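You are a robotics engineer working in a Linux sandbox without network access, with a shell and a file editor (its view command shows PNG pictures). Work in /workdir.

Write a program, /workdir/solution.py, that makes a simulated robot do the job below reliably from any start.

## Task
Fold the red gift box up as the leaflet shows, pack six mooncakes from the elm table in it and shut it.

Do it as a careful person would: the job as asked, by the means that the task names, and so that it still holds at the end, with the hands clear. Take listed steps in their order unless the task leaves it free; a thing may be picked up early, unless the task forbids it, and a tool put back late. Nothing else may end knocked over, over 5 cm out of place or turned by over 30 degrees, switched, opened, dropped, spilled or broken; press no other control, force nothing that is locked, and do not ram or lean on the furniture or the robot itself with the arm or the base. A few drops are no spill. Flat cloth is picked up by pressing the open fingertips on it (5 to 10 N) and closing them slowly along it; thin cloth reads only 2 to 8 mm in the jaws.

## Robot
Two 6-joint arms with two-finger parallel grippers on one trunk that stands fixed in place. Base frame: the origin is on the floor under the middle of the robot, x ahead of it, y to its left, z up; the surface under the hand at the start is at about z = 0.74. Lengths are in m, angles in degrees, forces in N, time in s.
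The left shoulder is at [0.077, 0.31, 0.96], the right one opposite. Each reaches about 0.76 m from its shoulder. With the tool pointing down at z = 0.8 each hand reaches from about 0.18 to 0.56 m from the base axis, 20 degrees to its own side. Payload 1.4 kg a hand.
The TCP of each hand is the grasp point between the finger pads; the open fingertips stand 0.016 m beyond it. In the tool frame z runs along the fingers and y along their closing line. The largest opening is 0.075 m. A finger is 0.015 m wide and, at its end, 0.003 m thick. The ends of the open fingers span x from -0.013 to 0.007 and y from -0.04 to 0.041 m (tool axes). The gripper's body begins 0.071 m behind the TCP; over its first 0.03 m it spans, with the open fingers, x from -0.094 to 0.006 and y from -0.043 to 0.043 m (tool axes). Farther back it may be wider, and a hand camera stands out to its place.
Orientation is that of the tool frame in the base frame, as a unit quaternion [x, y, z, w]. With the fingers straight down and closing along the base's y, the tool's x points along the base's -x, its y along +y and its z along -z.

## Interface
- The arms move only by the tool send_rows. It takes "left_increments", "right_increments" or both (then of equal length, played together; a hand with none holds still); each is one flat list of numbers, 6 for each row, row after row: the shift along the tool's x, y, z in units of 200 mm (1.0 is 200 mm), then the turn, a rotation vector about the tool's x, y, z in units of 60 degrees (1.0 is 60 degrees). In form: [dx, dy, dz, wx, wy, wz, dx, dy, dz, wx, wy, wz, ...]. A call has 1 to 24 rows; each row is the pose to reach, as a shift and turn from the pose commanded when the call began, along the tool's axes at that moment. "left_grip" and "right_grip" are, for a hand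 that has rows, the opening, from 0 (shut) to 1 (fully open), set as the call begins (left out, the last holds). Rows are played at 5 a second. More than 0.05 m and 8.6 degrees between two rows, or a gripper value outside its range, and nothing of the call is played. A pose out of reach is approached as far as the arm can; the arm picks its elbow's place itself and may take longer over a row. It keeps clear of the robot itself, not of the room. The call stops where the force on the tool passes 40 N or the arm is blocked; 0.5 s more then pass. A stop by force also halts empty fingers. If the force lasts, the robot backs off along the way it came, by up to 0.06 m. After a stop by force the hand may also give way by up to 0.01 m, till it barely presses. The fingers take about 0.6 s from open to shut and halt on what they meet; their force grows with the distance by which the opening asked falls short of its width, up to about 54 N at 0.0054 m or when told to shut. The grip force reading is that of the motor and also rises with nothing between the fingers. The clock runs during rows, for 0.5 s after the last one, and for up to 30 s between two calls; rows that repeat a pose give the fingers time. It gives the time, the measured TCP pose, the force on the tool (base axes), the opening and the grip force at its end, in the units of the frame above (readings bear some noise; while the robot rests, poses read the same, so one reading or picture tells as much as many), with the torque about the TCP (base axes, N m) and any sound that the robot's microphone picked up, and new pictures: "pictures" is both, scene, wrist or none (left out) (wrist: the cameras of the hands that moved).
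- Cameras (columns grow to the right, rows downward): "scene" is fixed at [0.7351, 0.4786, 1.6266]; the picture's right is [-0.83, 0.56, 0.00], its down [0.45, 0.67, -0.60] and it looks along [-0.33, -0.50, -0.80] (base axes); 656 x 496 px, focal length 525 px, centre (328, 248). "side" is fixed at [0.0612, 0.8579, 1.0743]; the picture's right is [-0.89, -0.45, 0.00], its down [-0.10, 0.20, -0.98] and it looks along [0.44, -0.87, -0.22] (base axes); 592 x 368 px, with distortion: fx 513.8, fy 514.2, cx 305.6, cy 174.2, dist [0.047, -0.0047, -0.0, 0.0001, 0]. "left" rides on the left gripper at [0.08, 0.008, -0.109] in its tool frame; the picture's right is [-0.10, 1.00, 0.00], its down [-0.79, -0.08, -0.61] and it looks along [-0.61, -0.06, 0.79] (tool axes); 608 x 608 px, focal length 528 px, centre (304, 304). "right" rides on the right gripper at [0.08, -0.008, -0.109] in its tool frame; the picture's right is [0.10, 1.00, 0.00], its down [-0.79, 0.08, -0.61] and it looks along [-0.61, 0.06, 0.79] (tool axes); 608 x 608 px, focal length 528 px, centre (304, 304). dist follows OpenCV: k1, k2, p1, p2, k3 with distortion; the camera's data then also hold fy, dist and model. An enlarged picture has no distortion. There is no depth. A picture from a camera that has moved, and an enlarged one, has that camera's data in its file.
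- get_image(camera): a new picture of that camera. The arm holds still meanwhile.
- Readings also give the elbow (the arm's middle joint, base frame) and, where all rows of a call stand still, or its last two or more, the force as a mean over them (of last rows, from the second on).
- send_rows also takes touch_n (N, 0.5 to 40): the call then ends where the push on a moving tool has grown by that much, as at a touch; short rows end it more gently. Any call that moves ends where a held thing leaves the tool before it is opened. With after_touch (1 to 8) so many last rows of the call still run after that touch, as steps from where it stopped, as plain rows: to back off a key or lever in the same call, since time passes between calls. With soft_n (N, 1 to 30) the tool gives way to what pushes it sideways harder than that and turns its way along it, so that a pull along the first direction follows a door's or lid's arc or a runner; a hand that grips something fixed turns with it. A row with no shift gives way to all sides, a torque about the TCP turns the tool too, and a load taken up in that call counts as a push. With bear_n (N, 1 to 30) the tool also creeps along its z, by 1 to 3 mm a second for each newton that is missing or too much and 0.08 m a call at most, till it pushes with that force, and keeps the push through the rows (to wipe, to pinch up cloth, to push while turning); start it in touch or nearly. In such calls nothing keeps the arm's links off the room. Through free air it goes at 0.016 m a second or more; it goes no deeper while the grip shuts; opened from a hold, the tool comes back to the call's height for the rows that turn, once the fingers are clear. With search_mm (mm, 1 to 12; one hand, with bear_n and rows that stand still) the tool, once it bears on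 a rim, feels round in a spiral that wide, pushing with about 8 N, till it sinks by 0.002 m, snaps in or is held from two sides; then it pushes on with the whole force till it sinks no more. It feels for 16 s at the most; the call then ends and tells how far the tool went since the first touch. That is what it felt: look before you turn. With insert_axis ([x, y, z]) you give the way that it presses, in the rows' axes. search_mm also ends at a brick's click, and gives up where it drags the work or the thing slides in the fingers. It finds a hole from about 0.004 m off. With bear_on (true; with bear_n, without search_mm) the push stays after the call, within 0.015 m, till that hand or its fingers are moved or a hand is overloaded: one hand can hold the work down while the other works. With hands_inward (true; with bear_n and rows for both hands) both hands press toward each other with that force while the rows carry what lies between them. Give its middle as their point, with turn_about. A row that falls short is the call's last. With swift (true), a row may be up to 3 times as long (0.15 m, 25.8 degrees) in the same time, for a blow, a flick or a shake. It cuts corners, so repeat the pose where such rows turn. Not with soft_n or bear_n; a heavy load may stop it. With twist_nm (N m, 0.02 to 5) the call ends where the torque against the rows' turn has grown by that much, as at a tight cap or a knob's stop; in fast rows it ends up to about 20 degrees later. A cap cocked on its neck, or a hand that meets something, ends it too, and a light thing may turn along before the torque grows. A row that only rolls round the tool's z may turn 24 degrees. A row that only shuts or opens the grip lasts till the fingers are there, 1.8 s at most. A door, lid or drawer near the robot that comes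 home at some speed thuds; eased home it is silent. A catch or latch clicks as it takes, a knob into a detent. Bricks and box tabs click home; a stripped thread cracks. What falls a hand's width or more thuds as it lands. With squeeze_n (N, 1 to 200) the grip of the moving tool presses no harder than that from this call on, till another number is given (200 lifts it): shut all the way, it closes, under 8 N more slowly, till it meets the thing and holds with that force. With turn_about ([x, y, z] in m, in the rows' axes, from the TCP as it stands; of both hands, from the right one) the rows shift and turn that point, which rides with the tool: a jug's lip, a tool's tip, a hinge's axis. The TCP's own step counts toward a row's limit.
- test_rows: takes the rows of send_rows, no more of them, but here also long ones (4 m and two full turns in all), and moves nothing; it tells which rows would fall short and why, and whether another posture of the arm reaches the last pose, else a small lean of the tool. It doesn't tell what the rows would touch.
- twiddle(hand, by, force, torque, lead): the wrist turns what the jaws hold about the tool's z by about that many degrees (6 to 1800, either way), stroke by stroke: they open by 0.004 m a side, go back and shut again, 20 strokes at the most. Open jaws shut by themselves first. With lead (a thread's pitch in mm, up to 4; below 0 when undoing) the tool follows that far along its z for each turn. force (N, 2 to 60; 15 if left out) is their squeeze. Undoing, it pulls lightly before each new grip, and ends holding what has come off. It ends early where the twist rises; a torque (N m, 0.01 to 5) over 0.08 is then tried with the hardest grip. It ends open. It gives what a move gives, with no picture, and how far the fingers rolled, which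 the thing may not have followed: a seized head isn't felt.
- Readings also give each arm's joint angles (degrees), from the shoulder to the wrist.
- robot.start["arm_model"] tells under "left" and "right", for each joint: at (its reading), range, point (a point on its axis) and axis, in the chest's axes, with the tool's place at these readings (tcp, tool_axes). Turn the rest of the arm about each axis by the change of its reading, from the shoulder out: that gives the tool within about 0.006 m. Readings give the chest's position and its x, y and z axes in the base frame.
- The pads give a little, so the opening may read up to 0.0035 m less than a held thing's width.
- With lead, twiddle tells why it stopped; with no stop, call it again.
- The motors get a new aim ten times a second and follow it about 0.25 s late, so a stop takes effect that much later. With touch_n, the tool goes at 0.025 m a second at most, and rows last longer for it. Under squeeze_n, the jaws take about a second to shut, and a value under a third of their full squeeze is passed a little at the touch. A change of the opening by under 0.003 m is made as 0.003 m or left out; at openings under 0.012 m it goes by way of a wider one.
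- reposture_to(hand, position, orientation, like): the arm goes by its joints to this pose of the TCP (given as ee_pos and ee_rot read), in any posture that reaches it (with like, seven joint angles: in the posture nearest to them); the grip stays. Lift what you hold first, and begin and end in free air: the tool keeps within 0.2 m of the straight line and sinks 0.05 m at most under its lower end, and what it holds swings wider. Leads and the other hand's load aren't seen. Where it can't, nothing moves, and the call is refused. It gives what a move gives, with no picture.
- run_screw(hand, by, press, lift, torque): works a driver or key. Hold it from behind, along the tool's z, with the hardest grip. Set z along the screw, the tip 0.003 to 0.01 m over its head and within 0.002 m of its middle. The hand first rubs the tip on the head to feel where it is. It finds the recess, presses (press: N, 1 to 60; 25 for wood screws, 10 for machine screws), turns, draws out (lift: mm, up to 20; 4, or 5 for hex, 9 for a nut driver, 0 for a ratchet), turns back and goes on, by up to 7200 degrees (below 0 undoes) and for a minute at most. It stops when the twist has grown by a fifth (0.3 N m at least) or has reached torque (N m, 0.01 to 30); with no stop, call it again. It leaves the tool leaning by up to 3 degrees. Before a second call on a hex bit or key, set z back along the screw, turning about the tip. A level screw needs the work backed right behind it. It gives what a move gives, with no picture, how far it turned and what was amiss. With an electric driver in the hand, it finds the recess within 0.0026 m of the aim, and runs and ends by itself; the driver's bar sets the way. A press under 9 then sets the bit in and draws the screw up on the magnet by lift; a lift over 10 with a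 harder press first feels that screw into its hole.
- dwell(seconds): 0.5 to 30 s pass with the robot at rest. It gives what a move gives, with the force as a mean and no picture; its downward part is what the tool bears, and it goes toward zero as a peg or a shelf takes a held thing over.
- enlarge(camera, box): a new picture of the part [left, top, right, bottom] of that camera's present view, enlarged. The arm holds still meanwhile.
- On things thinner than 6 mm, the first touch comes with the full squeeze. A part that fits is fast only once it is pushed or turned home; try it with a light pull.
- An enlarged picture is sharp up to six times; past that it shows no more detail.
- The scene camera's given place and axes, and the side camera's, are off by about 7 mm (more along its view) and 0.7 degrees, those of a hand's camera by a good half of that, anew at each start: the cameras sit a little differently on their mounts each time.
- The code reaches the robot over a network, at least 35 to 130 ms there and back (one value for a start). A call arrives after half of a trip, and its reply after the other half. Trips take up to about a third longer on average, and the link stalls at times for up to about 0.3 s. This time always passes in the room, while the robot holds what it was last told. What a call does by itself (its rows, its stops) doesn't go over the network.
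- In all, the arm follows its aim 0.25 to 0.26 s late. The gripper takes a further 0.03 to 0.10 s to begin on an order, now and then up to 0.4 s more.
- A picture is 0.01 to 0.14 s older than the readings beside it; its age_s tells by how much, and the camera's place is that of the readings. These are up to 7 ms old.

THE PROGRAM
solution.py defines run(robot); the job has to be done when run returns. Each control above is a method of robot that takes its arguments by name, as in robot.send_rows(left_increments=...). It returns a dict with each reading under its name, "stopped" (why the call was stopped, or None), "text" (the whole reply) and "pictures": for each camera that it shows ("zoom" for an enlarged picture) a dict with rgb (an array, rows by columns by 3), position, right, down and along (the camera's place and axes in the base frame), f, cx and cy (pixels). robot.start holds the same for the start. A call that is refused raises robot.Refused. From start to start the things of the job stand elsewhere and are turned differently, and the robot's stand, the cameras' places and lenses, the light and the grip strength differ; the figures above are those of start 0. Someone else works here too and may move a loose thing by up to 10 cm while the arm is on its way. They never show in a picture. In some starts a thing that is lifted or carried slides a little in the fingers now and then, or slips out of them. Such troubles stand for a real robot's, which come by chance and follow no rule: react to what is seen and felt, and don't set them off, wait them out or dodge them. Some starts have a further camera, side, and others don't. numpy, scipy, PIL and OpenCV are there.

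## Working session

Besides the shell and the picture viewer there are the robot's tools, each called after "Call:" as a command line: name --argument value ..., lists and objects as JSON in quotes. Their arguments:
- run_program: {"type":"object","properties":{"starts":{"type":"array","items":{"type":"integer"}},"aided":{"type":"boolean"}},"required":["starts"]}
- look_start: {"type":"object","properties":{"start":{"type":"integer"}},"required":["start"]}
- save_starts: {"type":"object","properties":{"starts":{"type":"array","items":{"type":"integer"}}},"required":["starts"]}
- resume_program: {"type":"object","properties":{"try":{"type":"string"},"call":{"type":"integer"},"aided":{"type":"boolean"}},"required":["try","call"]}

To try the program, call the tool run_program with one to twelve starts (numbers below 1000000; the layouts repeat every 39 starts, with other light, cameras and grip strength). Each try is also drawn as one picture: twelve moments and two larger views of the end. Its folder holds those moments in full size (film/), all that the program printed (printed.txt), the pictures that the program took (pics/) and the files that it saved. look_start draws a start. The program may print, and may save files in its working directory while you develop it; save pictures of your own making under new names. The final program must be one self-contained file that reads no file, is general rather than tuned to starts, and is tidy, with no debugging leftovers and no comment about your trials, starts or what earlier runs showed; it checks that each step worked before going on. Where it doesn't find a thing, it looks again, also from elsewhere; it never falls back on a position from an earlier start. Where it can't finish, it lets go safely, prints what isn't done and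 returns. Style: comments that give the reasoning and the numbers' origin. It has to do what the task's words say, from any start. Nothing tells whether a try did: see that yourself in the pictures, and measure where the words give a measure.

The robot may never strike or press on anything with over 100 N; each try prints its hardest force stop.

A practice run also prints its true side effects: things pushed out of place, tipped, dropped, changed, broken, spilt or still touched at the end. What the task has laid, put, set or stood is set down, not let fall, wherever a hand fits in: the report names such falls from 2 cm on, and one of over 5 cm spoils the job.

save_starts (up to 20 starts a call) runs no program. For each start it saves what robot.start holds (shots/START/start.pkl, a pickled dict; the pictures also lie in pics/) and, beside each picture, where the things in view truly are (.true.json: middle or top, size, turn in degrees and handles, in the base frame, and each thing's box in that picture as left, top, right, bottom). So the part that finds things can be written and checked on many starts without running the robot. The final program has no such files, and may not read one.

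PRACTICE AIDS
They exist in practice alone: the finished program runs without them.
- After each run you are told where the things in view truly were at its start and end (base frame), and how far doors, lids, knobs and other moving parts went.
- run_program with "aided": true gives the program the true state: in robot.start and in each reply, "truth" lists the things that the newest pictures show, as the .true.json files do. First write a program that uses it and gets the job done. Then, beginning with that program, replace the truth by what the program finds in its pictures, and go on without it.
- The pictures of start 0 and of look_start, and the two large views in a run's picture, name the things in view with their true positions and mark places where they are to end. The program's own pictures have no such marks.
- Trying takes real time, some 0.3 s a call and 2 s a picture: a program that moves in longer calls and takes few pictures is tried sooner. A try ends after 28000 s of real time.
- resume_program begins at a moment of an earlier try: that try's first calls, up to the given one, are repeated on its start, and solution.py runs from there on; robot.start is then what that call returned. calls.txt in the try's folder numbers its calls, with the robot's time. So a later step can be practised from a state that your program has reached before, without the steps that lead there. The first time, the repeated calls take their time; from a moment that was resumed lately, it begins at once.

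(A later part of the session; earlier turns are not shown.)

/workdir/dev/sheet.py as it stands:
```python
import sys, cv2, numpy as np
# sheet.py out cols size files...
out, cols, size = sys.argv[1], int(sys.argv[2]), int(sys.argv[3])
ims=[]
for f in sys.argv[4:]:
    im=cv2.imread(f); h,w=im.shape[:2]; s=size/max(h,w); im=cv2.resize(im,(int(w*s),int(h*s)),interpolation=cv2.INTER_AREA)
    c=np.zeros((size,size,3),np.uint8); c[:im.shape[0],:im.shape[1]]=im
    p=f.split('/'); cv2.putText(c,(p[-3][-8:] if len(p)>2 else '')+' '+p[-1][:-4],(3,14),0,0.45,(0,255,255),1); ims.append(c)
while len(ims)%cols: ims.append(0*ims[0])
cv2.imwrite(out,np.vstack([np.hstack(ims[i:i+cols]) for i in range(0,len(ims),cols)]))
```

Call:
run_program --starts '[210,211,212,213,214,215,216,217,218,219]'

```text
start 210: the program ran to its end; ended at 1077 s after 564 calls; force stops 1, the hardest at 40 N; side effects: none; picture: runs/134_start210/film.png
truly, at the start (base frame, m): red gift box middle [0.428, -0.104, 0.741], turned 146.0 degrees; mooncake middle [0.549, -0.405, 0.753], turned -3.0 degrees; red gift box inside top [0.427, -0.105, 0.743], turned 146.0 degrees; mooncake middle [0.561, 0.12, 0.753], turned 3.0 degrees; mooncake middle [0.344, 0.158, 0.753], turned -73.0 degrees; mooncake middle [0.478, 0.172, 0.753], turned -51.0 degrees; mooncake middle [0.52, -0.331, 0.753], turned -2.0 degrees; mooncake middle [0.426, -0.438, 0.753], turned -82.0 degrees; wide green plug middle [0.372, 0.459, 0.744], turned -107.0 degrees; small green plug middle [0.414, 0.457, 0.744], turned 88.0 degrees; red gift box lid middle [0.325, -0.257, 0.741], turned to -0.0 degrees (shut 90.0, open 0.0); wide yellow plug middle [0.452, 0.459, 0.744], turned -21.0 degrees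; red gift box lid flap middle [0.278, -0.327, 0.741], turned to 0.0 degrees (shut 90.0, open 0.0); red gift box left lid wing middle [0.413, -0.319, 0.741], turned to 0.0 degrees (shut 90.0, open 0.0); green lead middle [0.393, 0.345, 0.742]; small yellow plug middle [0.494, 0.457, 0.744], turned 83.0 degrees
truly, at the end (base frame, m): red gift box middle [0.425, 0.052, 0.741], turned 162.0 degrees; mooncake middle [0.471, -0.001, 0.756], turned -28.0 degrees; red gift box inside top [0.425, 0.05, 0.743], turned 162.0 degrees; mooncake middle [0.488, 0.051, 0.756], turned -81.0 degrees; mooncake middle [0.42, 0.02, 0.756], turned -130.0 degrees; mooncake middle [0.446, 0.074, 0.756], turned -32.0 degrees; mooncake middle [0.378, 0.092, 0.756], turned 19.0 degrees; mooncake middle [0.359, 0.04, 0.756], turned 17.0 degrees; red gift box right front ear middle [0.38, 0.141, 0.762], turned to 89.5 degrees (shut 90.0, open 0.0); green lead middle [0.393, 0.345, 0.742]; red gift box right side middle [0.333, 0.082, 0.762], turned to 89.6 degrees (shut 90.0, open 0.0); red gift box right lid wing middle [0.336, 0.076, 0.764], turned to 88.2 degrees (shut 90.0, open 0.0); red gift box wall top middle [0.447, 0.119, 0.783], turned to 79.8 degrees (shut 90.0, open 0.0); red gift box front wall middle [0.448, 0.122, 0.762], turned to 89.4 degrees (shut 90.0, open 0.0); red gift box inner wall middle [0.446, 0.116, 0.764], turned to 99.0 degrees (shut 90.0, open 0.0); red gift box lid flap middle [0.445, 0.111, 0.76], turned to 84.1 degrees (shut 90.0, open 0.0)
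truly, parts that move: red gift box lid turns from 90 (shut) to 0 (open) degrees: -0 at the start, -1.4 to 95.5 on the way, 95.4 at the end; red gift box lid flap turns from 90 (shut) to 0 (open) degrees: 0 at the start, -0.5 to 118.6 on the way, 84.1 at the end; red gift box left lid wing turns from 90 (shut) to 0 (open) degrees: 0 at the start, 0 to 149 on the way, 89 at the end; red gift box back wall turns from 90 (shut) to 0 (open) degrees: -0 at the start, -6.8 to 91.3 on the way, 86.9 at the end; red gift box right back ear turns from 90 (shut) to 0 (open) degrees: 0 at the start, -23.1 to 146.7 on the way, 89.3 at the end; red gift box right lid wing turns from 90 (shut) to 0 (open) degrees: 0 at the start, 0 to 147.9 on the way, 88.2 at the end; red gift box right side turns from 90 (shut) to 0 (open) degrees: 0 at the start, 0 to 145.8 on the way, 89.6 at the end; red gift box left back ear turns from 90 (shut) to 0 (open) degrees: 0 at the start, -27.8 to 146.6 on the way, 91.1 at the end
RollFront: stopped in row 2 (right hand): the force on the tool passed its limit at 40 N (the readings are from after the stop); the commanded pose is now the measured one
cake 2: what was held has left the jaws
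cake 5: the box isn't where it was

start 211: the program ran to its end; ended at 1067 s after 551 calls; force stops 0; side effects: none; picture: runs/134_start211/film.png
truly, at the start (base frame, m): red gift box middle [0.449, 0.01, 0.741], turned -178.0 degrees; mooncake middle [0.597, -0.35, 0.753], turned 14.0 degrees; red gift box inside top [0.449, 0.008, 0.743], turned -178.0 degrees; mooncake middle [0.338, 0.263, 0.753], turned -91.0 degrees; mooncake middle [0.365, -0.337, 0.753], turned -57.0 degrees; mooncake middle [0.44, 0.312, 0.753], turned -58.0 degrees; mooncake middle [0.471, -0.345, 0.753], turned -37.0 degrees; mooncake middle [0.465, 0.223, 0.753], turned 0.0 degrees; red gift box right front ear middle [0.328, 0.102, 0.741], turned to 0.0 degrees (shut 90.0, open 0.0); red gift box inner wall middle [0.443, 0.152, 0.741], turned to 0.0 degrees (shut 90.0, open 0.0); red gift box wall top middle [0.444, 0.129, 0.741], turned to -0.0 degrees (shut 90.0, open 0.0); red gift box front wall middle [0.445, 0.105, 0.741], turned to -0.0 degrees (shut 90.0, open 0.0); red gift box right back ear middle [0.335, -0.088, 0.741], turned to 0.0 degrees (shut 90.0, open 0.0); red gift box right lid wing middle [0.348, -0.181, 0.741], turned to 0.0 degrees (shut 90.0, open 0.0); red gift box right side middle [0.331, 0.006, 0.741], turned to 0.0 degrees (shut 90.0, open 0.0); red gift box back wall middle [0.452, -0.085, 0.741], turned to -0.0 degrees (shut 90.0, open 0.0)
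truly, at the end (base frame, m): red gift box middle [0.422, 0.061, 0.741], turned 170.0 degrees; mooncake middle [0.474, 0.014, 0.756], turned -76.0 degrees; red gift box inside top [0.422, 0.059, 0.743], turned 170.0 degrees; mooncake middle [0.487, 0.074, 0.756], turned 62.0 degrees; mooncake middle [0.422, 0.025, 0.756], turned -1.0 degrees; mooncake middle [0.428, 0.086, 0.756], turned 58.0 degrees; mooncake middle [0.362, 0.037, 0.756], turned -29.0 degrees; mooncake middle [0.368, 0.095, 0.756], turned 52.0 degrees; red gift box right front ear middle [0.364, 0.143, 0.762], turned to 89.5 degrees (shut 90.0, open 0.0); red gift box right side middle [0.327, 0.077, 0.762], turned to 89.6 degrees (shut 90.0, open 0.0); red gift box wall top middle [0.434, 0.131, 0.783], turned to 79.3 degrees (shut 90.0, open 0.0); red gift box right lid wing middle [0.33, 0.072, 0.764], turned to 88.2 degrees (shut 90.0, open 0.0); red gift box front wall middle [0.435, 0.134, 0.762], turned to 89.4 degrees (shut 90.0, open 0.0); red gift box inner wall middle [0.434, 0.127, 0.764], turned to 99.5 degrees (shut 90.0, open 0.0); red gift box lid flap middle [0.433, 0.122, 0.76], turned to 84.1 degrees (shut 90.0, open 0.0); red gift box lid middle [0.421, 0.054, 0.779], turned to 95.5 degrees (shut 90.0, open 0.0)
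truly, parts that move: red gift box right front ear turns from 90 (shut) to 0 (open) degrees: 0 at the start, -19.4 to 146.6 on the way, 89.5 at the end; red gift box inner wall turns from 90 (shut) to 0 (open) degrees: 0 at the start, 0 to 109.7 on the way, 99.5 at the end; red gift box wall top turns from 90 (shut) to 0 (open) degrees: -0 at the start, -0.2 to 114.4 on the way, 79.3 at the end; red gift box front wall turns from 90 (shut) to 0 (open) degrees: -0 at the start, -1.1 to 90.7 on the way, 89.4 at the end; red gift box right back ear turns from 90 (shut) to 0 (open) degrees: 0 at the start, -19.8 to 147 on the way, 89.3 at the end; red gift box right lid wing turns from 90 (shut) to 0 (open) degrees: 0 at the start, 0 to 147.6 on the way, 88.2 at the end; red gift box right side turns from 90 (shut) to 0 (open) degrees: 0 at the start, 0 to 144.6 on the way, 89.6 at the end; red gift box back wall turns from 90 (shut) to 0 (open) degrees: -0 at the start, -4.4 to 91.1 on the way, 86.8 at the end

start 212: the program ran to its end; ended at 1016 s after 525 calls; force stops 0; side effects: none; picture: runs/134_start212/film.png
truly, at the start (base frame, m): red gift box middle [0.432, 0.096, 0.741], turned -177.0 degrees; mooncake middle [0.487, 0.358, 0.753], turned -25.0 degrees; red gift box inside top [0.432, 0.095, 0.743], turned -177.0 degrees; mooncake middle [0.601, 0.34, 0.753], turned -12.0 degrees; mooncake middle [0.4, 0.337, 0.753], turned -90.0 degrees; mooncake middle [0.405, -0.287, 0.753], turned -83.0 degrees; mooncake middle [0.66, -0.165, 0.753], turned 48.0 degrees; mooncake middle [0.473, -0.298, 0.753], turned 1.0 degrees; red gift box right lid wing middle [0.334, -0.096, 0.741], turned to 0.0 degrees (shut 90.0, open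 0.0); wide green plug middle [0.372, 0.609, 0.744], turned -107.0 degrees; red gift box right back ear middle [0.32, -0.003, 0.741], turned to 0.0 degrees (shut 90.0, open 0.0); green lead middle [0.393, 0.495, 0.742]; small green plug middle [0.414, 0.607, 0.744], turned 88.0 degrees; red gift box lid middle [0.441, -0.088, 0.741], turned to 0.0 degrees (shut 90.0, open 0.0); red gift box back wall middle [0.437, 0.002, 0.741], turned to -0.0 degrees (shut 90.0, open 0.0); red gift box lid flap middle [0.446, -0.173, 0.741], turned to 0.0 degrees (shut 90.0, open 0.0)
truly, at the end (base frame, m): red gift box middle [0.419, 0.088, 0.741], turned 164.0 degrees; mooncake middle [0.467, 0.036, 0.756], turned -63.0 degrees; red gift box inside top [0.419, 0.086, 0.743], turned 164.0 degrees; mooncake middle [0.484, 0.093, 0.756], turned -168.0 degrees; mooncake middle [0.414, 0.051, 0.756], turned -50.0 degrees; mooncake middle [0.428, 0.11, 0.756], turned 24.0 degrees; mooncake middle [0.354, 0.072, 0.756], turned -16.0 degrees; mooncake middle [0.372, 0.125, 0.756], turned 103.0 degrees; red gift box wall top middle [0.439, 0.156, 0.783], turned to 83.7 degrees (shut 90.0, open 0.0); red gift box right side middle [0.326, 0.114, 0.762], turned to 89.6 degrees (shut 90.0, open 0.0); red gift box right lid wing middle [0.329, 0.108, 0.764], turned to 88.3 degrees (shut 90.0, open 0.0); red gift box front wall middle [0.439, 0.16, 0.762], turned to 89.3 degrees (shut 90.0, open 0.0); red gift box inner wall middle [0.438, 0.153, 0.763], turned to 95.2 degrees (shut 90.0, open 0.0); red gift box lid flap middle [0.436, 0.148, 0.76], turned to 83.9 degrees (shut 90.0, open 0.0); red gift box lid middle [0.417, 0.081, 0.779], turned to 95.6 degrees (shut 90.0, open 0.0);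 red gift box back wall middle [0.399, 0.016, 0.762], turned to 87.1 degrees (shut 90.0, open 0.0)
truly, parts that move: red gift box right lid wing turns from 90 (shut) to 0 (open) degrees: 0 at the start, 0 to 148 on the way, 88.3 at the end; red gift box right back ear turns from 90 (shut) to 0 (open) degrees: 0 at the start, -20.6 to 146.9 on the way, 89.3 at the end; red gift box lid turns from 90 (shut) to 0 (open) degrees: 0 at the start, -1.5 to 95.6 on the way, 95.6 at the end; red gift box back wall turns from 90 (shut) to 0 (open) degrees: -0 at the start, -0.1 to 91.3 on the way, 87.1 at the end; red gift box lid flap turns from 90 (shut) to 0 (open) degrees: 0 at the start, 0 to 119.3 on the way, 83.9 at the end; red gift box right front ear turns from 90 (shut) to 0 (open) degrees: 0 at the start, -20.1 to 147.1 on the way, 89.5 at the end; red gift box inner wall turns from 90 (shut) to 0 (open) degrees: 0 at the start, 0 to 99.6 on the way, 95.2 at the end; red gift box wall top turns from 90 (shut) to 0 (open) degrees: -0 at the start, -0.2 to 114.9 on the way, 83.7 at the end

start 213: the program ran to its end; ended at 979 s after 492 calls; force stops 0; side effects: none; picture: runs/134_start213/film.png
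truly, at the start (base frame, m): red gift box middle [0.445, 0.029, 0.741], turned 150.0 degrees; mooncake middle [0.507, 0.268, 0.753], turned -39.0 degrees; red gift box inside top [0.444, 0.027, 0.743], turned 150.0 degrees; mooncake middle [0.664, -0.361, 0.753], turned 36.0 degrees; mooncake middle [0.474, -0.328, 0.753], turned -29.0 degrees; mooncake middle [0.392, 0.244, 0.753], turned -94.0 degrees; mooncake middle [0.378, -0.331, 0.753], turned -39.0 degrees; mooncake middle [0.662, 0.191, 0.753], turned 35.0 degrees; red gift box lid middle [0.353, -0.131, 0.741], turned to -0.0 degrees (shut 90.0, open 0.0); red gift box lid flap middle [0.311, -0.205, 0.741], turned to 0.0 degrees (shut 90.0, open 0.0); red gift box right lid wing middle [0.259, -0.08, 0.741], turned to 0.0 degrees (shut 90.0, open 0.0); red gift box right side middle [0.343, 0.087, 0.741], turned to 0.0 degrees (shut 90.0, open 0.0); red gift box right back ear middle [0.297, 0.005, 0.741], turned to 0.0 degrees (shut 90.0, open 0.0); red gift box back wall middle [0.398, -0.054, 0.741], turned to -0.0 degrees (shut 90.0, open 0.0); red gift box left lid wing middle [0.445, -0.187, 0.741], turned to 0.0 degrees (shut 90.0, open 0.0); red gift box right front ear middle [0.391, 0.17, 0.741], turned to 0.0 degrees (shut 90.0, open 0.0)
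truly, at the end (base frame, m): red gift box middle [0.427, 0.067, 0.741], turned 171.0 degrees; mooncake middle [0.485, 0.02, 0.756], turned 5.0 degrees; red gift box inside top [0.427, 0.065, 0.743], turned 171.0 degrees; mooncake middle [0.488, 0.077, 0.756], turned -160.0 degrees; mooncake middle [0.425, 0.03, 0.756], turned -3.0 degrees; mooncake middle [0.434, 0.092, 0.756], turned -28.0 degrees; mooncake middle [0.368, 0.044, 0.756], turned 66.0 degrees; mooncake middle [0.377, 0.102, 0.756], turned 112.0 degrees; red gift box right front ear middle [0.368, 0.148, 0.762], turned to 89.5 degrees (shut 90.0, open 0.0); red gift box wall top middle [0.439, 0.137, 0.783], turned to 84.9 degrees (shut 90.0, open 0.0); red gift box right side middle [0.332, 0.082, 0.762], turned to 89.3 degrees (shut 90.0, open 0.0); red gift box right lid wing middle [0.335, 0.079, 0.764], turned to 88.3 degrees (shut 90.0, open 0.0); red gift box front wall middle [0.439, 0.14, 0.762], turned to 89.3 degrees (shut 90.0, open 0.0); red gift box inner wall middle [0.438, 0.133, 0.763], turned to 94.0 degrees (shut 90.0, open 0.0); red gift box lid flap middle [0.437, 0.129, 0.76], turned to 87.3 degrees (shut 90.0, open 0.0); red gift box lid middle [0.426, 0.062, 0.779], turned to 92.8 degrees (shut 90.0, open 0.0)
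truly, parts that move: red gift box lid turns from 90 (shut) to 0 (open) degrees: -0 at the start, -1.4 to 92.8 on the way, 92.8 at the end; red gift box lid flap turns from 90 (shut) to 0 (open) degrees: 0 at the start, 0 to 119 on the way, 87.3 at the end; red gift box right lid wing turns from 90 (shut) to 0 (open) degrees: 0 at the start, 0 to 147.8 on the way, 88.3 at the end; red gift box right side turns from 90 (shut) to 0 (open) degrees: 0 at the start, 0 to 146 on the way, 89.3 at the end; red gift box right back ear turns from 90 (shut) to 0 (open) degrees: 0 at the start, -23.6 to 146.7 on the way, 89.7 at the end; red gift box back wall turns from 90 (shut) to 0 (open) degrees: -0 at the start, -5.5 to 91.1 on the way, 90.3 at the end; red gift box left lid wing turns from 90 (shut) to 0 (open) degrees: 0 at the start, -0.2 to 150 on the way, 89.1 at the end; red gift box right front ear turns from 90 (shut) to 0 (open) degrees: 0 at the start, -23.1 to 146.8 on the way, 89.5 at the end

start 214: the program ran to its end; ended at 1069 s after 550 calls; force stops 0; side effects: none; picture: runs/134_start214/film.png
truly, at the start (base frame, m): red gift box middle [0.465, 0.111, 0.741], turned 160.0 degrees; mooncake middle [0.265, 0.292, 0.753], turned -101.0 degrees; red gift box inside top [0.464, 0.109, 0.743], turned 160.0 degrees; mooncake middle [0.549, -0.234, 0.753], turned -10.0 degrees; mooncake middle [0.361, -0.233, 0.753], turned -94.0 degrees; mooncake middle [0.647, 0.256, 0.753], turned 3.0 degrees; mooncake middle [0.428, 0.348, 0.753], turned -44.0 degrees; mooncake middle [0.453, -0.266, 0.753], turned -17.0 degrees; red gift box right lid wing middle [0.3, -0.028, 0.741], turned to 0.0 degrees (shut 90.0, open 0.0);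 red gift box right front ear middle [0.388, 0.241, 0.741], turned to 0.0 degrees (shut 90.0, open 0.0); red gift box right side middle [0.355, 0.151, 0.741], turned to 0.0 degrees (shut 90.0, open 0.0); red gift box lid middle [0.402, -0.062, 0.741], turned to 0.0 degrees (shut 90.0, open 0.0); red gift box right back ear middle [0.323, 0.062, 0.741], turned to 0.0 degrees (shut 90.0, open 0.0); red gift box lid flap middle [0.373, -0.142, 0.741], turned to 0.0 degrees (shut 90.0, open 0.0); red gift box front wall middle [0.497, 0.2, 0.741], turned to -0.0 degrees (shut 90.0, open 0.0); red gift box wall top middle [0.505, 0.223, 0.741], turned to -0.0 degrees (shut 90.0, open 0.0)
truly, at the end (base frame, m): red gift box middle [0.398, 0.096, 0.741], turned -174.0 degrees; mooncake middle [0.462, 0.068, 0.756], turned -152.0 degrees; red gift box inside top [0.398, 0.095, 0.743], turned -174.0 degrees; mooncake middle [0.453, 0.124, 0.756], turned -171.0 degrees; mooncake middle [0.406, 0.068, 0.756], turned 37.0 degrees; mooncake middle [0.396, 0.122, 0.756], turned 29.0 degrees; mooncake middle [0.346, 0.061, 0.756], turned -31.0 degrees; mooncake middle [0.335, 0.114, 0.756], turned -57.0 degrees; red gift box right front ear middle [0.319, 0.159, 0.762], turned to 89.5 degrees (shut 90.0, open 0.0); red gift box wall top middle [0.39, 0.167, 0.783], turned to 83.0 degrees (shut 90.0, open 0.0); red gift box front wall middle [0.389, 0.17, 0.762], turned to 89.3 degrees (shut 90.0, open 0.0); red gift box inner wall middle [0.39, 0.163, 0.763], turned to 95.9 degrees (shut 90.0, open 0.0); red gift box lid flap middle [0.391, 0.159, 0.762], turned to 84.6 degrees (shut 90.0, open 0.0); red gift box right side middle [0.302, 0.085, 0.762], turned to 89.6 degrees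 (shut 90.0, open 0.0); red gift box right lid wing middle [0.306, 0.081, 0.765], turned to 88.0 degrees (shut 90.0, open 0.0); red gift box lid middle [0.398, 0.089, 0.78], turned to 94.9 degrees (shut 90.0, open 0.0)
truly, parts that move: red gift box right lid wing turns from 90 (shut) to 0 (open) degrees: 0 at the start, 0 to 147.3 on the way, 88 at the end; red gift box right front ear turns from 90 (shut) to 0 (open) degrees: 0 at the start, -19.8 to 144.9 on the way, 89.5 at the end; red gift box right side turns from 90 (shut) to 0 (open) degrees: 0 at the start, 0 to 144.8 on the way, 89.6 at the end; red gift box lid turns from 90 (shut) to 0 (open) degrees: 0 at the start, -1.6 to 95 on the way, 94.9 at the end; red gift box right back ear turns from 90 (shut) to 0 (open) degrees: 0 at the start, -20.2 to 147.4 on the way, 89.3 at the end; red gift box lid flap turns from 90 (shut) to 0 (open) degrees: 0 at the start, -5.5 to 118.2 on the way, 84.6 at the end; red gift box front wall turns from 90 (shut) to 0 (open) degrees: -0 at the start, -1 to 90.9 on the way, 89.3 at the end; red gift box wall top turns from 90 (shut) to 0 (open) degrees: -0 at the start, -0 to 115.6 on the way, 83 at the end
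cake 1: the left jaws don't hold what they should
cake 5: what was held has left the jaws

start 215: the program ran to its end; ended at 1090 s after 567 calls; force stops 0; side effects: none; picture: runs/134_start215/film.png
truly, at the start (base frame, m): red gift box middle [0.531, 0.03, 0.741], turned 147.0 degrees; mooncake middle [0.479, -0.306, 0.753], turned 1.0 degrees; red gift box inside top [0.53, 0.028, 0.743], turned 147.0 degrees; mooncake middle [0.473, 0.25, 0.753], turned -40.0 degrees; mooncake middle [0.396, 0.247, 0.753], turned -87.0 degrees; mooncake middle [0.672, 0.268, 0.753], turned 10.0 degrees; mooncake middle [0.374, -0.279, 0.753], turned -85.0 degrees; mooncake middle [0.648, -0.313, 0.753], turned -13.0 degrees; red gift box right lid wing middle [0.339, -0.069, 0.741], turned to 0.0 degrees (shut 90.0, open 0.0); red gift box lid flap middle [0.385, -0.197, 0.741], turned to 0.0 degrees (shut 90.0, open 0.0); red gift box lid middle [0.431, -0.125, 0.741], turned to 0.0 degrees (shut 90.0, open 0.0); red gift box right back ear middle [0.382, 0.014, 0.741], turned to 0.0 degrees (shut 90.0, open 0.0); green lead middle [0.393, 0.445, 0.742]; wide green plug middle [0.372, 0.559, 0.744], turned -107.0 degrees; red gift box back wall middle [0.48, -0.05, 0.741], turned to -0.0 degrees (shut 90.0, open 0.0); small green plug middle [0.414, 0.557, 0.744], turned 88.0 degrees
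truly, at the end (base frame, m): red gift box middle [0.433, 0.066, 0.741], turned 172.0 degrees; mooncake middle [0.44, 0.092, 0.756], turned 4.0 degrees; red gift box inside top [0.433, 0.064, 0.743], turned 172.0 degrees; mooncake middle [0.488, 0.022, 0.756], turned -137.0 degrees; mooncake middle [0.495, 0.079, 0.756], turned 152.0 degrees; mooncake middle [0.431, 0.029, 0.756], turned 24.0 degrees; mooncake middle [0.373, 0.04, 0.756], turned 60.0 degrees; mooncake middle [0.382, 0.098, 0.756], turned 62.0 degrees; red gift box right front ear middle [0.373, 0.146, 0.762], turned to 89.5 degrees (shut 90.0, open 0.0); red gift box right side middle [0.338, 0.08, 0.762], turned to 89.6 degrees (shut 90.0, open 0.0); red gift box wall top middle [0.443, 0.136, 0.783], turned to 81.2 degrees (shut 90.0, open 0.0); red gift box right lid wing middle [0.341, 0.074, 0.764], turned to 88.6 degrees (shut 90.0, open 0.0); red gift box front wall middle [0.444, 0.14, 0.762], turned to 89.3 degrees (shut 90.0, open 0.0); red gift box inner wall middle [0.443, 0.133, 0.763], turned to 97.7 degrees (shut 90.0, open 0.0); red gift box lid flap middle [0.442, 0.128, 0.761], turned to 84.3 degrees (shut 90.0, open 0.0); red gift box lid middle [0.432, 0.059, 0.78], turned to 95.2 degrees (shut 90.0, open 0.0)
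truly, parts that move: red gift box right lid wing turns from 90 (shut) to 0 (open) degrees: 0 at the start, 0 to 148.5 on the way, 88.6 at the end; red gift box lid flap turns from 90 (shut) to 0 (open) degrees: 0 at the start, 0 to 118.4 on the way, 84.3 at the end; red gift box lid turns from 90 (shut) to 0 (open) degrees: 0 at the start, -1.5 to 95.3 on the way, 95.2 at the end; red gift box right back ear turns from 90 (shut) to 0 (open) degrees: 0 at the start, -19.5 to 146.6 on the way, 89.3 at the end; red gift box back wall turns from 90 (shut) to 0 (open) degrees: -0 at the start, -2.1 to 90.8 on the way, 86.9 at the end; red gift box right front ear turns from 90 (shut) to 0 (open) degrees: 0 at the start, -19 to 147.4 on the way, 89.5 at the end; red gift box right side turns from 90 (shut) to 0 (open) degrees: 0 at the start, 0 to 144.5 on the way, 89.6 at the end; red gift box left lid wing turns from 90 (shut) to 0 (open) degrees: 0 at the start, -0.4 to 149 on the way, 88.7 at the end
RaiseSides: the left jaws don't hold what they should
('wing', 1): row 12 (row 12: the arm would meet the robot's body; short by 0.005 m and 0.0 degrees)

start 216: the program ran to its end; ended at 968 s after 497 calls; force stops 0; side effects: none; picture: runs/134_start216/film.png
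truly, at the start (base frame, m): red gift box middle [0.465, 0.026, 0.741], turned -153.0 degrees; mooncake middle [0.443, -0.299, 0.753], turned -53.0 degrees; red gift box inside top [0.466, 0.024, 0.743], turned -153.0 degrees; mooncake middle [0.336, 0.249, 0.753], turned -53.0 degrees; mooncake middle [0.607, -0.345, 0.753], turned -12.0 degrees; mooncake middle [0.605, 0.217, 0.753], turned 26.0 degrees; mooncake middle [0.435, 0.288, 0.753], turned -25.0 degrees; mooncake middle [0.344, -0.302, 0.753], turned -48.0 degrees; red gift box right back ear middle [0.402, -0.111, 0.741], turned to 0.0 degrees (shut 90.0, open 0.0); red gift box right lid wing middle [0.452, -0.19, 0.741], turned to 0.0 degrees (shut 90.0, open 0.0); red gift box right side middle [0.36, -0.027, 0.741], turned to 0.0 degrees (shut 90.0, open 0.0); red gift box back wall middle [0.507, -0.059, 0.741], turned to -0.0 degrees (shut 90.0, open 0.0); green lead middle [0.393, 0.445, 0.742]; red gift box lid middle [0.547, -0.139, 0.741], turned to 0.0 degrees (shut 90.0, open 0.0); wide green plug middle [0.372, 0.559, 0.744], turned -107.0 degrees; small green plug middle [0.414, 0.557, 0.744], turned 88.0 degrees
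truly, at the end (base frame, m): red gift box middle [0.43, 0.065, 0.741], turned 172.0 degrees; red gift box inside top [0.43, 0.063, 0.743], turned 172.0 degrees; mooncake middle [0.484, 0.019, 0.756], turned -5.0 degrees; mooncake middle [0.493, 0.078, 0.756], turned -143.0 degrees; mooncake middle [0.433, 0.028, 0.756], turned -143.0 degrees; mooncake middle [0.435, 0.089, 0.756], turned 32.0 degrees; mooncake middle [0.369, 0.042, 0.756], turned 42.0 degrees; red gift box right front ear middle [0.37, 0.146, 0.762], turned to 89.5 degrees (shut 90.0, open 0.0); red gift box right side middle [0.335, 0.079, 0.762], turned to 89.6 degrees (shut 90.0, open 0.0); red gift box wall top middle [0.441, 0.135, 0.783], turned to 81.3 degrees (shut 90.0, open 0.0); red gift box right lid wing middle [0.338, 0.074, 0.764], turned to 88.1 degrees (shut 90.0, open 0.0); red gift box front wall middle [0.441, 0.139, 0.762], turned to 89.3 degrees (shut 90.0, open 0.0); red gift box inner wall middle [0.44, 0.132, 0.763], turned to 97.6 degrees (shut 90.0, open 0.0); red gift box lid flap middle [0.439, 0.127, 0.761], turned to 84.2 degrees (shut 90.0, open 0.0); red gift box lid middle [0.429, 0.058, 0.78], turned to 95.3 degrees (shut 90.0, open 0.0); green lead middle [0.393, 0.445, 0.742]
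truly, parts that move: red gift box right back ear turns from 90 (shut) to 0 (open) degrees: 0 at the start, -20.6 to 145.4 on the way, 89.3 at the end; red gift box right lid wing turns from 90 (shut) to 0 (open) degrees: 0 at the start, 0 to 147.4 on the way, 88.1 at the end; red gift box right side turns from 90 (shut) to 0 (open) degrees: 0 at the start, 0 to 144.9 on the way, 89.6 at the end; red gift box back wall turns from 90 (shut) to 0 (open) degrees: -0 at the start, -1.4 to 90.7 on the way, 86.9 at the end; red gift box lid turns from 90 (shut) to 0 (open) degrees: 0 at the start, -0.2 to 95.3 on the way, 95.3 at the end; red gift box inner wall turns from 90 (shut) to 0 (open) degrees: 0 at the start, 0 to 109 on the way, 97.6 at the end; red gift box wall top turns from 90 (shut) to 0 (open) degrees: -0 at the start, -0 to 114.3 on the way, 81.3 at the end; red gift box front wall turns from 90 (shut) to 0 (open) degrees: -0 at the start, -0.5 to 90.7 on the way, 89.3 at the end

start 217: the program ran to its end; ended at 948 s after 477 calls; force stops 0; side effects: none; picture: runs/134_start217/film.png
truly, at the start (base frame, m): red gift box middle [0.468, 0.003, 0.741], turned -156.0 degrees; mooncake middle [0.564, 0.232, 0.753], turned -17.0 degrees; red gift box inside top [0.469, 0.001, 0.743], turned -156.0 degrees; mooncake middle [0.476, 0.268, 0.753], turned -36.0 degrees; mooncake middle [0.603, -0.332, 0.753], turned 7.0 degrees; mooncake middle [0.479, -0.339, 0.753], turned -27.0 degrees; mooncake middle [0.362, 0.231, 0.753], turned -105.0 degrees; mooncake middle [0.393, -0.289, 0.753], turned -99.0 degrees; red gift box right back ear middle [0.4, -0.131, 0.741], turned to 0.0 degrees (shut 90.0, open 0.0); red gift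 box right front ear middle [0.322, 0.043, 0.741], turned to 0.0 degrees (shut 90.0, open 0.0); red gift box inner wall middle [0.41, 0.132, 0.741], turned to 0.0 degrees (shut 90.0, open 0.0); red gift box right lid wing middle [0.446, -0.212, 0.741], turned to 0.0 degrees (shut 90.0, open 0.0); red gift box wall top middle [0.42, 0.111, 0.741], turned to -0.0 degrees (shut 90.0, open 0.0); red gift box front wall middle [0.429, 0.089, 0.741], turned to -0.0 degrees (shut 90.0, open 0.0); red gift box right side middle [0.361, -0.045, 0.741], turned to 0.0 degrees (shut 90.0, open 0.0); red gift box back wall middle [0.507, -0.084, 0.741], turned to -0.0 degrees (shut 90.0, open 0.0)
truly, at the end (base frame, m): red gift box middle [0.431, 0.066, 0.741], turned 172.0 degrees; mooncake middle [0.367, 0.041, 0.756], turned -83.0 degrees; red gift box inside top [0.43, 0.064, 0.743], turned 172.0 degrees; mooncake middle [0.486, 0.022, 0.756], turned -76.0 degrees; mooncake middle [0.493, 0.079, 0.756], turned -156.0 degrees; mooncake middle [0.426, 0.032, 0.756], turned -16.0 degrees; mooncake middle [0.436, 0.09, 0.756], turned 51.0 degrees; mooncake middle [0.378, 0.1, 0.756], turned 63.0 degrees; red gift box right front ear middle [0.371, 0.146, 0.762], turned to 89.5 degrees (shut 90.0, open 0.0); red gift box right side middle [0.335, 0.08, 0.762], turned to 89.4 degrees (shut 90.0, open 0.0); red gift box wall top middle [0.441, 0.136, 0.783], turned to 83.0 degrees (shut 90.0, open 0.0); red gift box right lid wing middle [0.339, 0.076, 0.764], turned to 88.1 degrees (shut 90.0, open 0.0); red gift box front wall middle [0.442, 0.139, 0.762], turned to 89.3 degrees (shut 90.0, open 0.0); red gift box inner wall middle [0.441, 0.132, 0.763], turned to 95.9 degrees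 (shut 90.0, open 0.0); red gift box lid flap middle [0.44, 0.128, 0.76], turned to 86.5 degrees (shut 90.0, open 0.0); red gift box lid middle [0.43, 0.06, 0.779], turned to 93.6 degrees (shut 90.0, open 0.0)
truly, parts that move: red gift box right back ear turns from 90 (shut) to 0 (open) degrees: 0 at the start, -18.6 to 145.4 on the way, 89.7 at the end; red gift box right front ear turns from 90 (shut) to 0 (open) degrees: 0 at the start, -18.2 to 147.3 on the way, 89.5 at the end; red gift box inner wall turns from 90 (shut) to 0 (open) degrees: 0 at the start, 0 to 108.7 on the way, 95.9 at the end; red gift box right lid wing turns from 90 (shut) to 0 (open) degrees: 0 at the start, 0 to 147.4 on the way, 88.1 at the end; red gift box wall top turns from 90 (shut) to 0 (open) degrees: -0 at the start, -0.1 to 114.7 on the way, 83 at the end; red gift box front wall turns from 90 (shut) to 0 (open) degrees: -0 at the start, -0.2 to 90.8 on the way, 89.3 at the end; red gift box right side turns from 90 (shut) to 0 (open) degrees: 0 at the start, 0 to 144.1 on the way, 89.4 at the end; red gift box back wall turns from 90 (shut) to 0 (open) degrees: -0 at the start, -0.5 to 91.1 on the way, 89.3 at the end

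start 218: the program ran to its end; ended at 912 s after 481 calls; force stops 0; side effects: none; picture: runs/134_start218/film.png
truly, at the start (base frame, m): red gift box middle [0.395, 0.015, 0.741], turned -178.0 degrees; mooncake middle [0.535, 0.204, 0.753], turned 13.0 degrees; red gift box inside top [0.395, 0.014, 0.743], turned -178.0 degrees; mooncake middle [0.427, -0.329, 0.753], turned -3.0 degrees; mooncake middle [0.36, 0.245, 0.753], turned -59.0 degrees; mooncake middle [0.456, 0.286, 0.753], turned -50.0 degrees; mooncake middle [0.345, -0.336, 0.753], turned -62.0 degrees; mooncake middle [0.599, -0.279, 0.753], turned 54.0 degrees; red gift box right front ear middle [0.276, 0.108, 0.741], turned to 0.0 degrees (shut 90.0, open 0.0); red gift box front wall middle [0.393, 0.11, 0.741], turned to -0.0 degrees (shut 90.0, open 0.0); red gift box wall top middle [0.392, 0.134, 0.741], turned to -0.0 degrees (shut 90.0, open 0.0); red gift box inner wall middle [0.391, 0.157, 0.741], turned to 0.0 degrees (shut 90.0, open 0.0); red gift box right side middle [0.278, 0.012, 0.741], turned to 0.0 degrees (shut 90.0, open 0.0); red gift box right back ear middle [0.281, -0.082, 0.741], turned to 0.0 degrees (shut 90.0, open 0.0); red gift box right lid wing middle [0.294, -0.175, 0.741], turned to 0.0 degrees (shut 90.0, open 0.0); red gift box back wall middle [0.398, -0.08, 0.741], turned to -0.0 degrees (shut 90.0, open 0.0)
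truly, at the end (base frame, m): red gift box middle [0.425, 0.066, 0.741], turned 163.0 degrees; mooncake middle [0.474, 0.013, 0.756], turned 47.0 degrees; red gift box inside top [0.425, 0.065, 0.743], turned 163.0 degrees; mooncake middle [0.493, 0.074, 0.756], turned 70.0 degrees; mooncake middle [0.418, 0.033, 0.756], turned -134.0 degrees; mooncake middle [0.435, 0.091, 0.756], turned 84.0 degrees; mooncake middle [0.362, 0.051, 0.756], turned 85.0 degrees; mooncake middle [0.376, 0.108, 0.756], turned 59.0 degrees; red gift box right front ear middle [0.377, 0.155, 0.762], turned to 89.5 degrees (shut 90.0, open 0.0); red gift box right side middle [0.332, 0.094, 0.762], turned to 89.4 degrees (shut 90.0, open 0.0); red gift box right lid wing middle [0.336, 0.09, 0.764], turned to 88.3 degrees (shut 90.0, open 0.0); red gift box wall top middle [0.446, 0.134, 0.783], turned to 82.6 degrees (shut 90.0, open 0.0); green lead middle [0.343, 0.445, 0.742]; red gift box front wall middle [0.446, 0.138, 0.762], turned to 89.3 degrees (shut 90.0, open 0.0); red gift box inner wall middle [0.444, 0.131, 0.763], turned to 96.3 degrees (shut 90.0, open 0.0); red gift box lid flap middle [0.443, 0.127, 0.76], turned to 87.2 degrees (shut 90.0, open 0.0)
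truly, parts that move: red gift box right front ear turns from 90 (shut) to 0 (open) degrees: 0 at the start, -19.9 to 146.1 on the way, 89.5 at the end; red gift box front wall turns from 90 (shut) to 0 (open) degrees: -0 at the start, -4.8 to 90.7 on the way, 89.3 at the end; red gift box wall top turns from 90 (shut) to 0 (open) degrees: -0 at the start, -0.1 to 114.2 on the way, 82.6 at the end; red gift box inner wall turns from 90 (shut) to 0 (open) degrees: 0 at the start, 0 to 108.5 on the way, 96.3 at the end; red gift box right side turns from 90 (shut) to 0 (open) degrees: 0 at the start, 0 to 144.8 on the way, 89.4 at the end; red gift box right back ear turns from 90 (shut) to 0 (open) degrees: 0 at the start, -20.3 to 147.2 on the way, 89.7 at the end; red gift box right lid wing turns from 90 (shut) to 0 (open) degrees: 0 at the start, 0 to 147.7 on the way, 88.3 at the end; red gift box back wall turns from 90 (shut) to 0 (open) degrees: -0 at the start, -1 to 91 on the way, 90 at the end

start 219: the program ran to its end; ended at 1092 s after 554 calls; force stops 0; side effects: none; picture: runs/134_start219/film.png
truly, at the start (base frame, m): red gift box middle [0.481, -0.014, 0.741], turned -179.0 degrees; mooncake middle [0.634, 0.225, 0.753], turned 8.0 degrees; red gift box inside top [0.481, -0.016, 0.743], turned -179.0 degrees; mooncake middle [0.534, -0.38, 0.753], turned -16.0 degrees; mooncake middle [0.644, -0.393, 0.753], turned 50.0 degrees; mooncake middle [0.438, -0.365, 0.753], turned -77.0 degrees; mooncake middle [0.455, 0.228, 0.753], turned -86.0 degrees; mooncake middle [0.554, 0.227, 0.753], turned -72.0 degrees; red gift box right lid wing middle [0.379, -0.204, 0.741], turned to 0.0 degrees (shut 90.0, open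 0.0); red gift box right back ear middle [0.367, -0.111, 0.741], turned to 0.0 degrees (shut 90.0, open 0.0); red gift box lid middle [0.486, -0.198, 0.741], turned to 0.0 degrees (shut 90.0, open 0.0); red gift box lid flap middle [0.488, -0.284, 0.741], turned to 0.0 degrees (shut 90.0, open 0.0); red gift box back wall middle [0.484, -0.109, 0.741], turned to -0.0 degrees (shut 90.0, open 0.0); red gift box right side middle [0.364, -0.017, 0.741], turned to 0.0 degrees (shut 90.0, open 0.0); wide green plug middle [0.422, 0.509, 0.744], turned -107.0 degrees; green lead middle [0.443, 0.395, 0.742]
truly, at the end (base frame, m): red gift box middle [0.447, 0.06, 0.741], turned 173.0 degrees; mooncake middle [0.501, 0.022, 0.756], turned -21.0 degrees; red gift box inside top [0.446, 0.059, 0.743], turned 173.0 degrees; mooncake middle [0.504, 0.081, 0.756], turned 158.0 degrees; mooncake middle [0.44, 0.027, 0.756], turned -55.0 degrees; mooncake middle [0.444, 0.083, 0.756], turned 31.0 degrees; mooncake middle [0.382, 0.035, 0.756], turned 30.0 degrees; mooncake middle [0.395, 0.092, 0.756], turned 111.0 degrees; red gift box right front ear middle [0.384, 0.139, 0.762], turned to 89.5 degrees (shut 90.0, open 0.0); red gift box right side middle [0.351, 0.072, 0.762], turned to 89.6 degrees (shut 90.0, open 0.0); red gift box right lid wing middle [0.354, 0.067, 0.765], turned to 87.8 degrees (shut 90.0, open 0.0); red gift box wall top middle [0.455, 0.131, 0.783], turned to 81.4 degrees (shut 90.0, open 0.0); red gift box front wall middle [0.455, 0.134, 0.762], turned to 89.3 degrees (shut 90.0, open 0.0); red gift box inner wall middle [0.455, 0.127, 0.763], turned to 97.5 degrees (shut 90.0, open 0.0); red gift box lid flap middle [0.454, 0.123, 0.761],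 turned to 84.5 degrees (shut 90.0, open 0.0); green lead middle [0.443, 0.395, 0.742]
truly, parts that move: red gift box right lid wing turns from 90 (shut) to 0 (open) degrees: 0 at the start, 0 to 146.9 on the way, 87.8 at the end; red gift box right back ear turns from 90 (shut) to 0 (open) degrees: 0 at the start, -21.3 to 146.3 on the way, 89.3 at the end; red gift box lid turns from 90 (shut) to 0 (open) degrees: 0 at the start, -1.4 to 95 on the way, 95 at the end; red gift box lid flap turns from 90 (shut) to 0 (open) degrees: 0 at the start, 0 to 119.7 on the way, 84.5 at the end; red gift box back wall turns from 90 (shut) to 0 (open) degrees: -0 at the start, -1.9 to 91.1 on the way, 86.9 at the end; red gift box right side turns from 90 (shut) to 0 (open) degrees: 0 at the start, 0 to 145.2 on the way, 89.6 at the end; red gift box right front ear turns from 90 (shut) to 0 (open) degrees: 0 at the start, -20.9 to 145.1 on the way, 89.5 at the end; red gift box inner wall turns from 90 (shut) to 0 (open) degrees: 0 at the start, 0 to 108.8 on the way, 97.5 at the end
cake 6: the left jaws don't hold what they should
```

```bash
cd /workdir; cmp solution.py /tmp/solution_134.py && cmp solution.py runs/134_start216/solution.py && echo "solution.py is the tested version"; A=""; B=""; for s in 210 211 212 213 214 215 216 217 218 219; do Z=($(ls runs/134_start$s/pics/*zoom.png | sort -V)); n=${#Z[@]}; A="$A ${Z[$((n-3))]}"; B="$B ${Z[$((n-1))]}"; echo "$s: $(cat runs/134_start$s/printed.txt | cut -c1-110 | tr '\n' '|')"; done; python3 dev/sheet.py view/a.png 4 380 $A; python3 dev/sheet.py view/b.png 4 380 $B
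```

```text
solution.py is the tested version
210: RollFront: stopped in row 2 (right hand): the force on the tool passed its limit at 40 N (the readings are fro|cake 2: what was held has left the jaws|cake 5: the box isn't where it was|
211: 
212: 
213: 
214: cake 1: the left jaws don't hold what they should|cake 5: what was held has left the jaws|
215: RaiseSides: the left jaws don't hold what they should|('wing', 1): row 12 (row 12: the arm would meet the robot's body; short by 0.005 m and 0.0 degrees)|
216: 
217: 
218: 
219: cake 6: the left jaws don't hold what they should|
```

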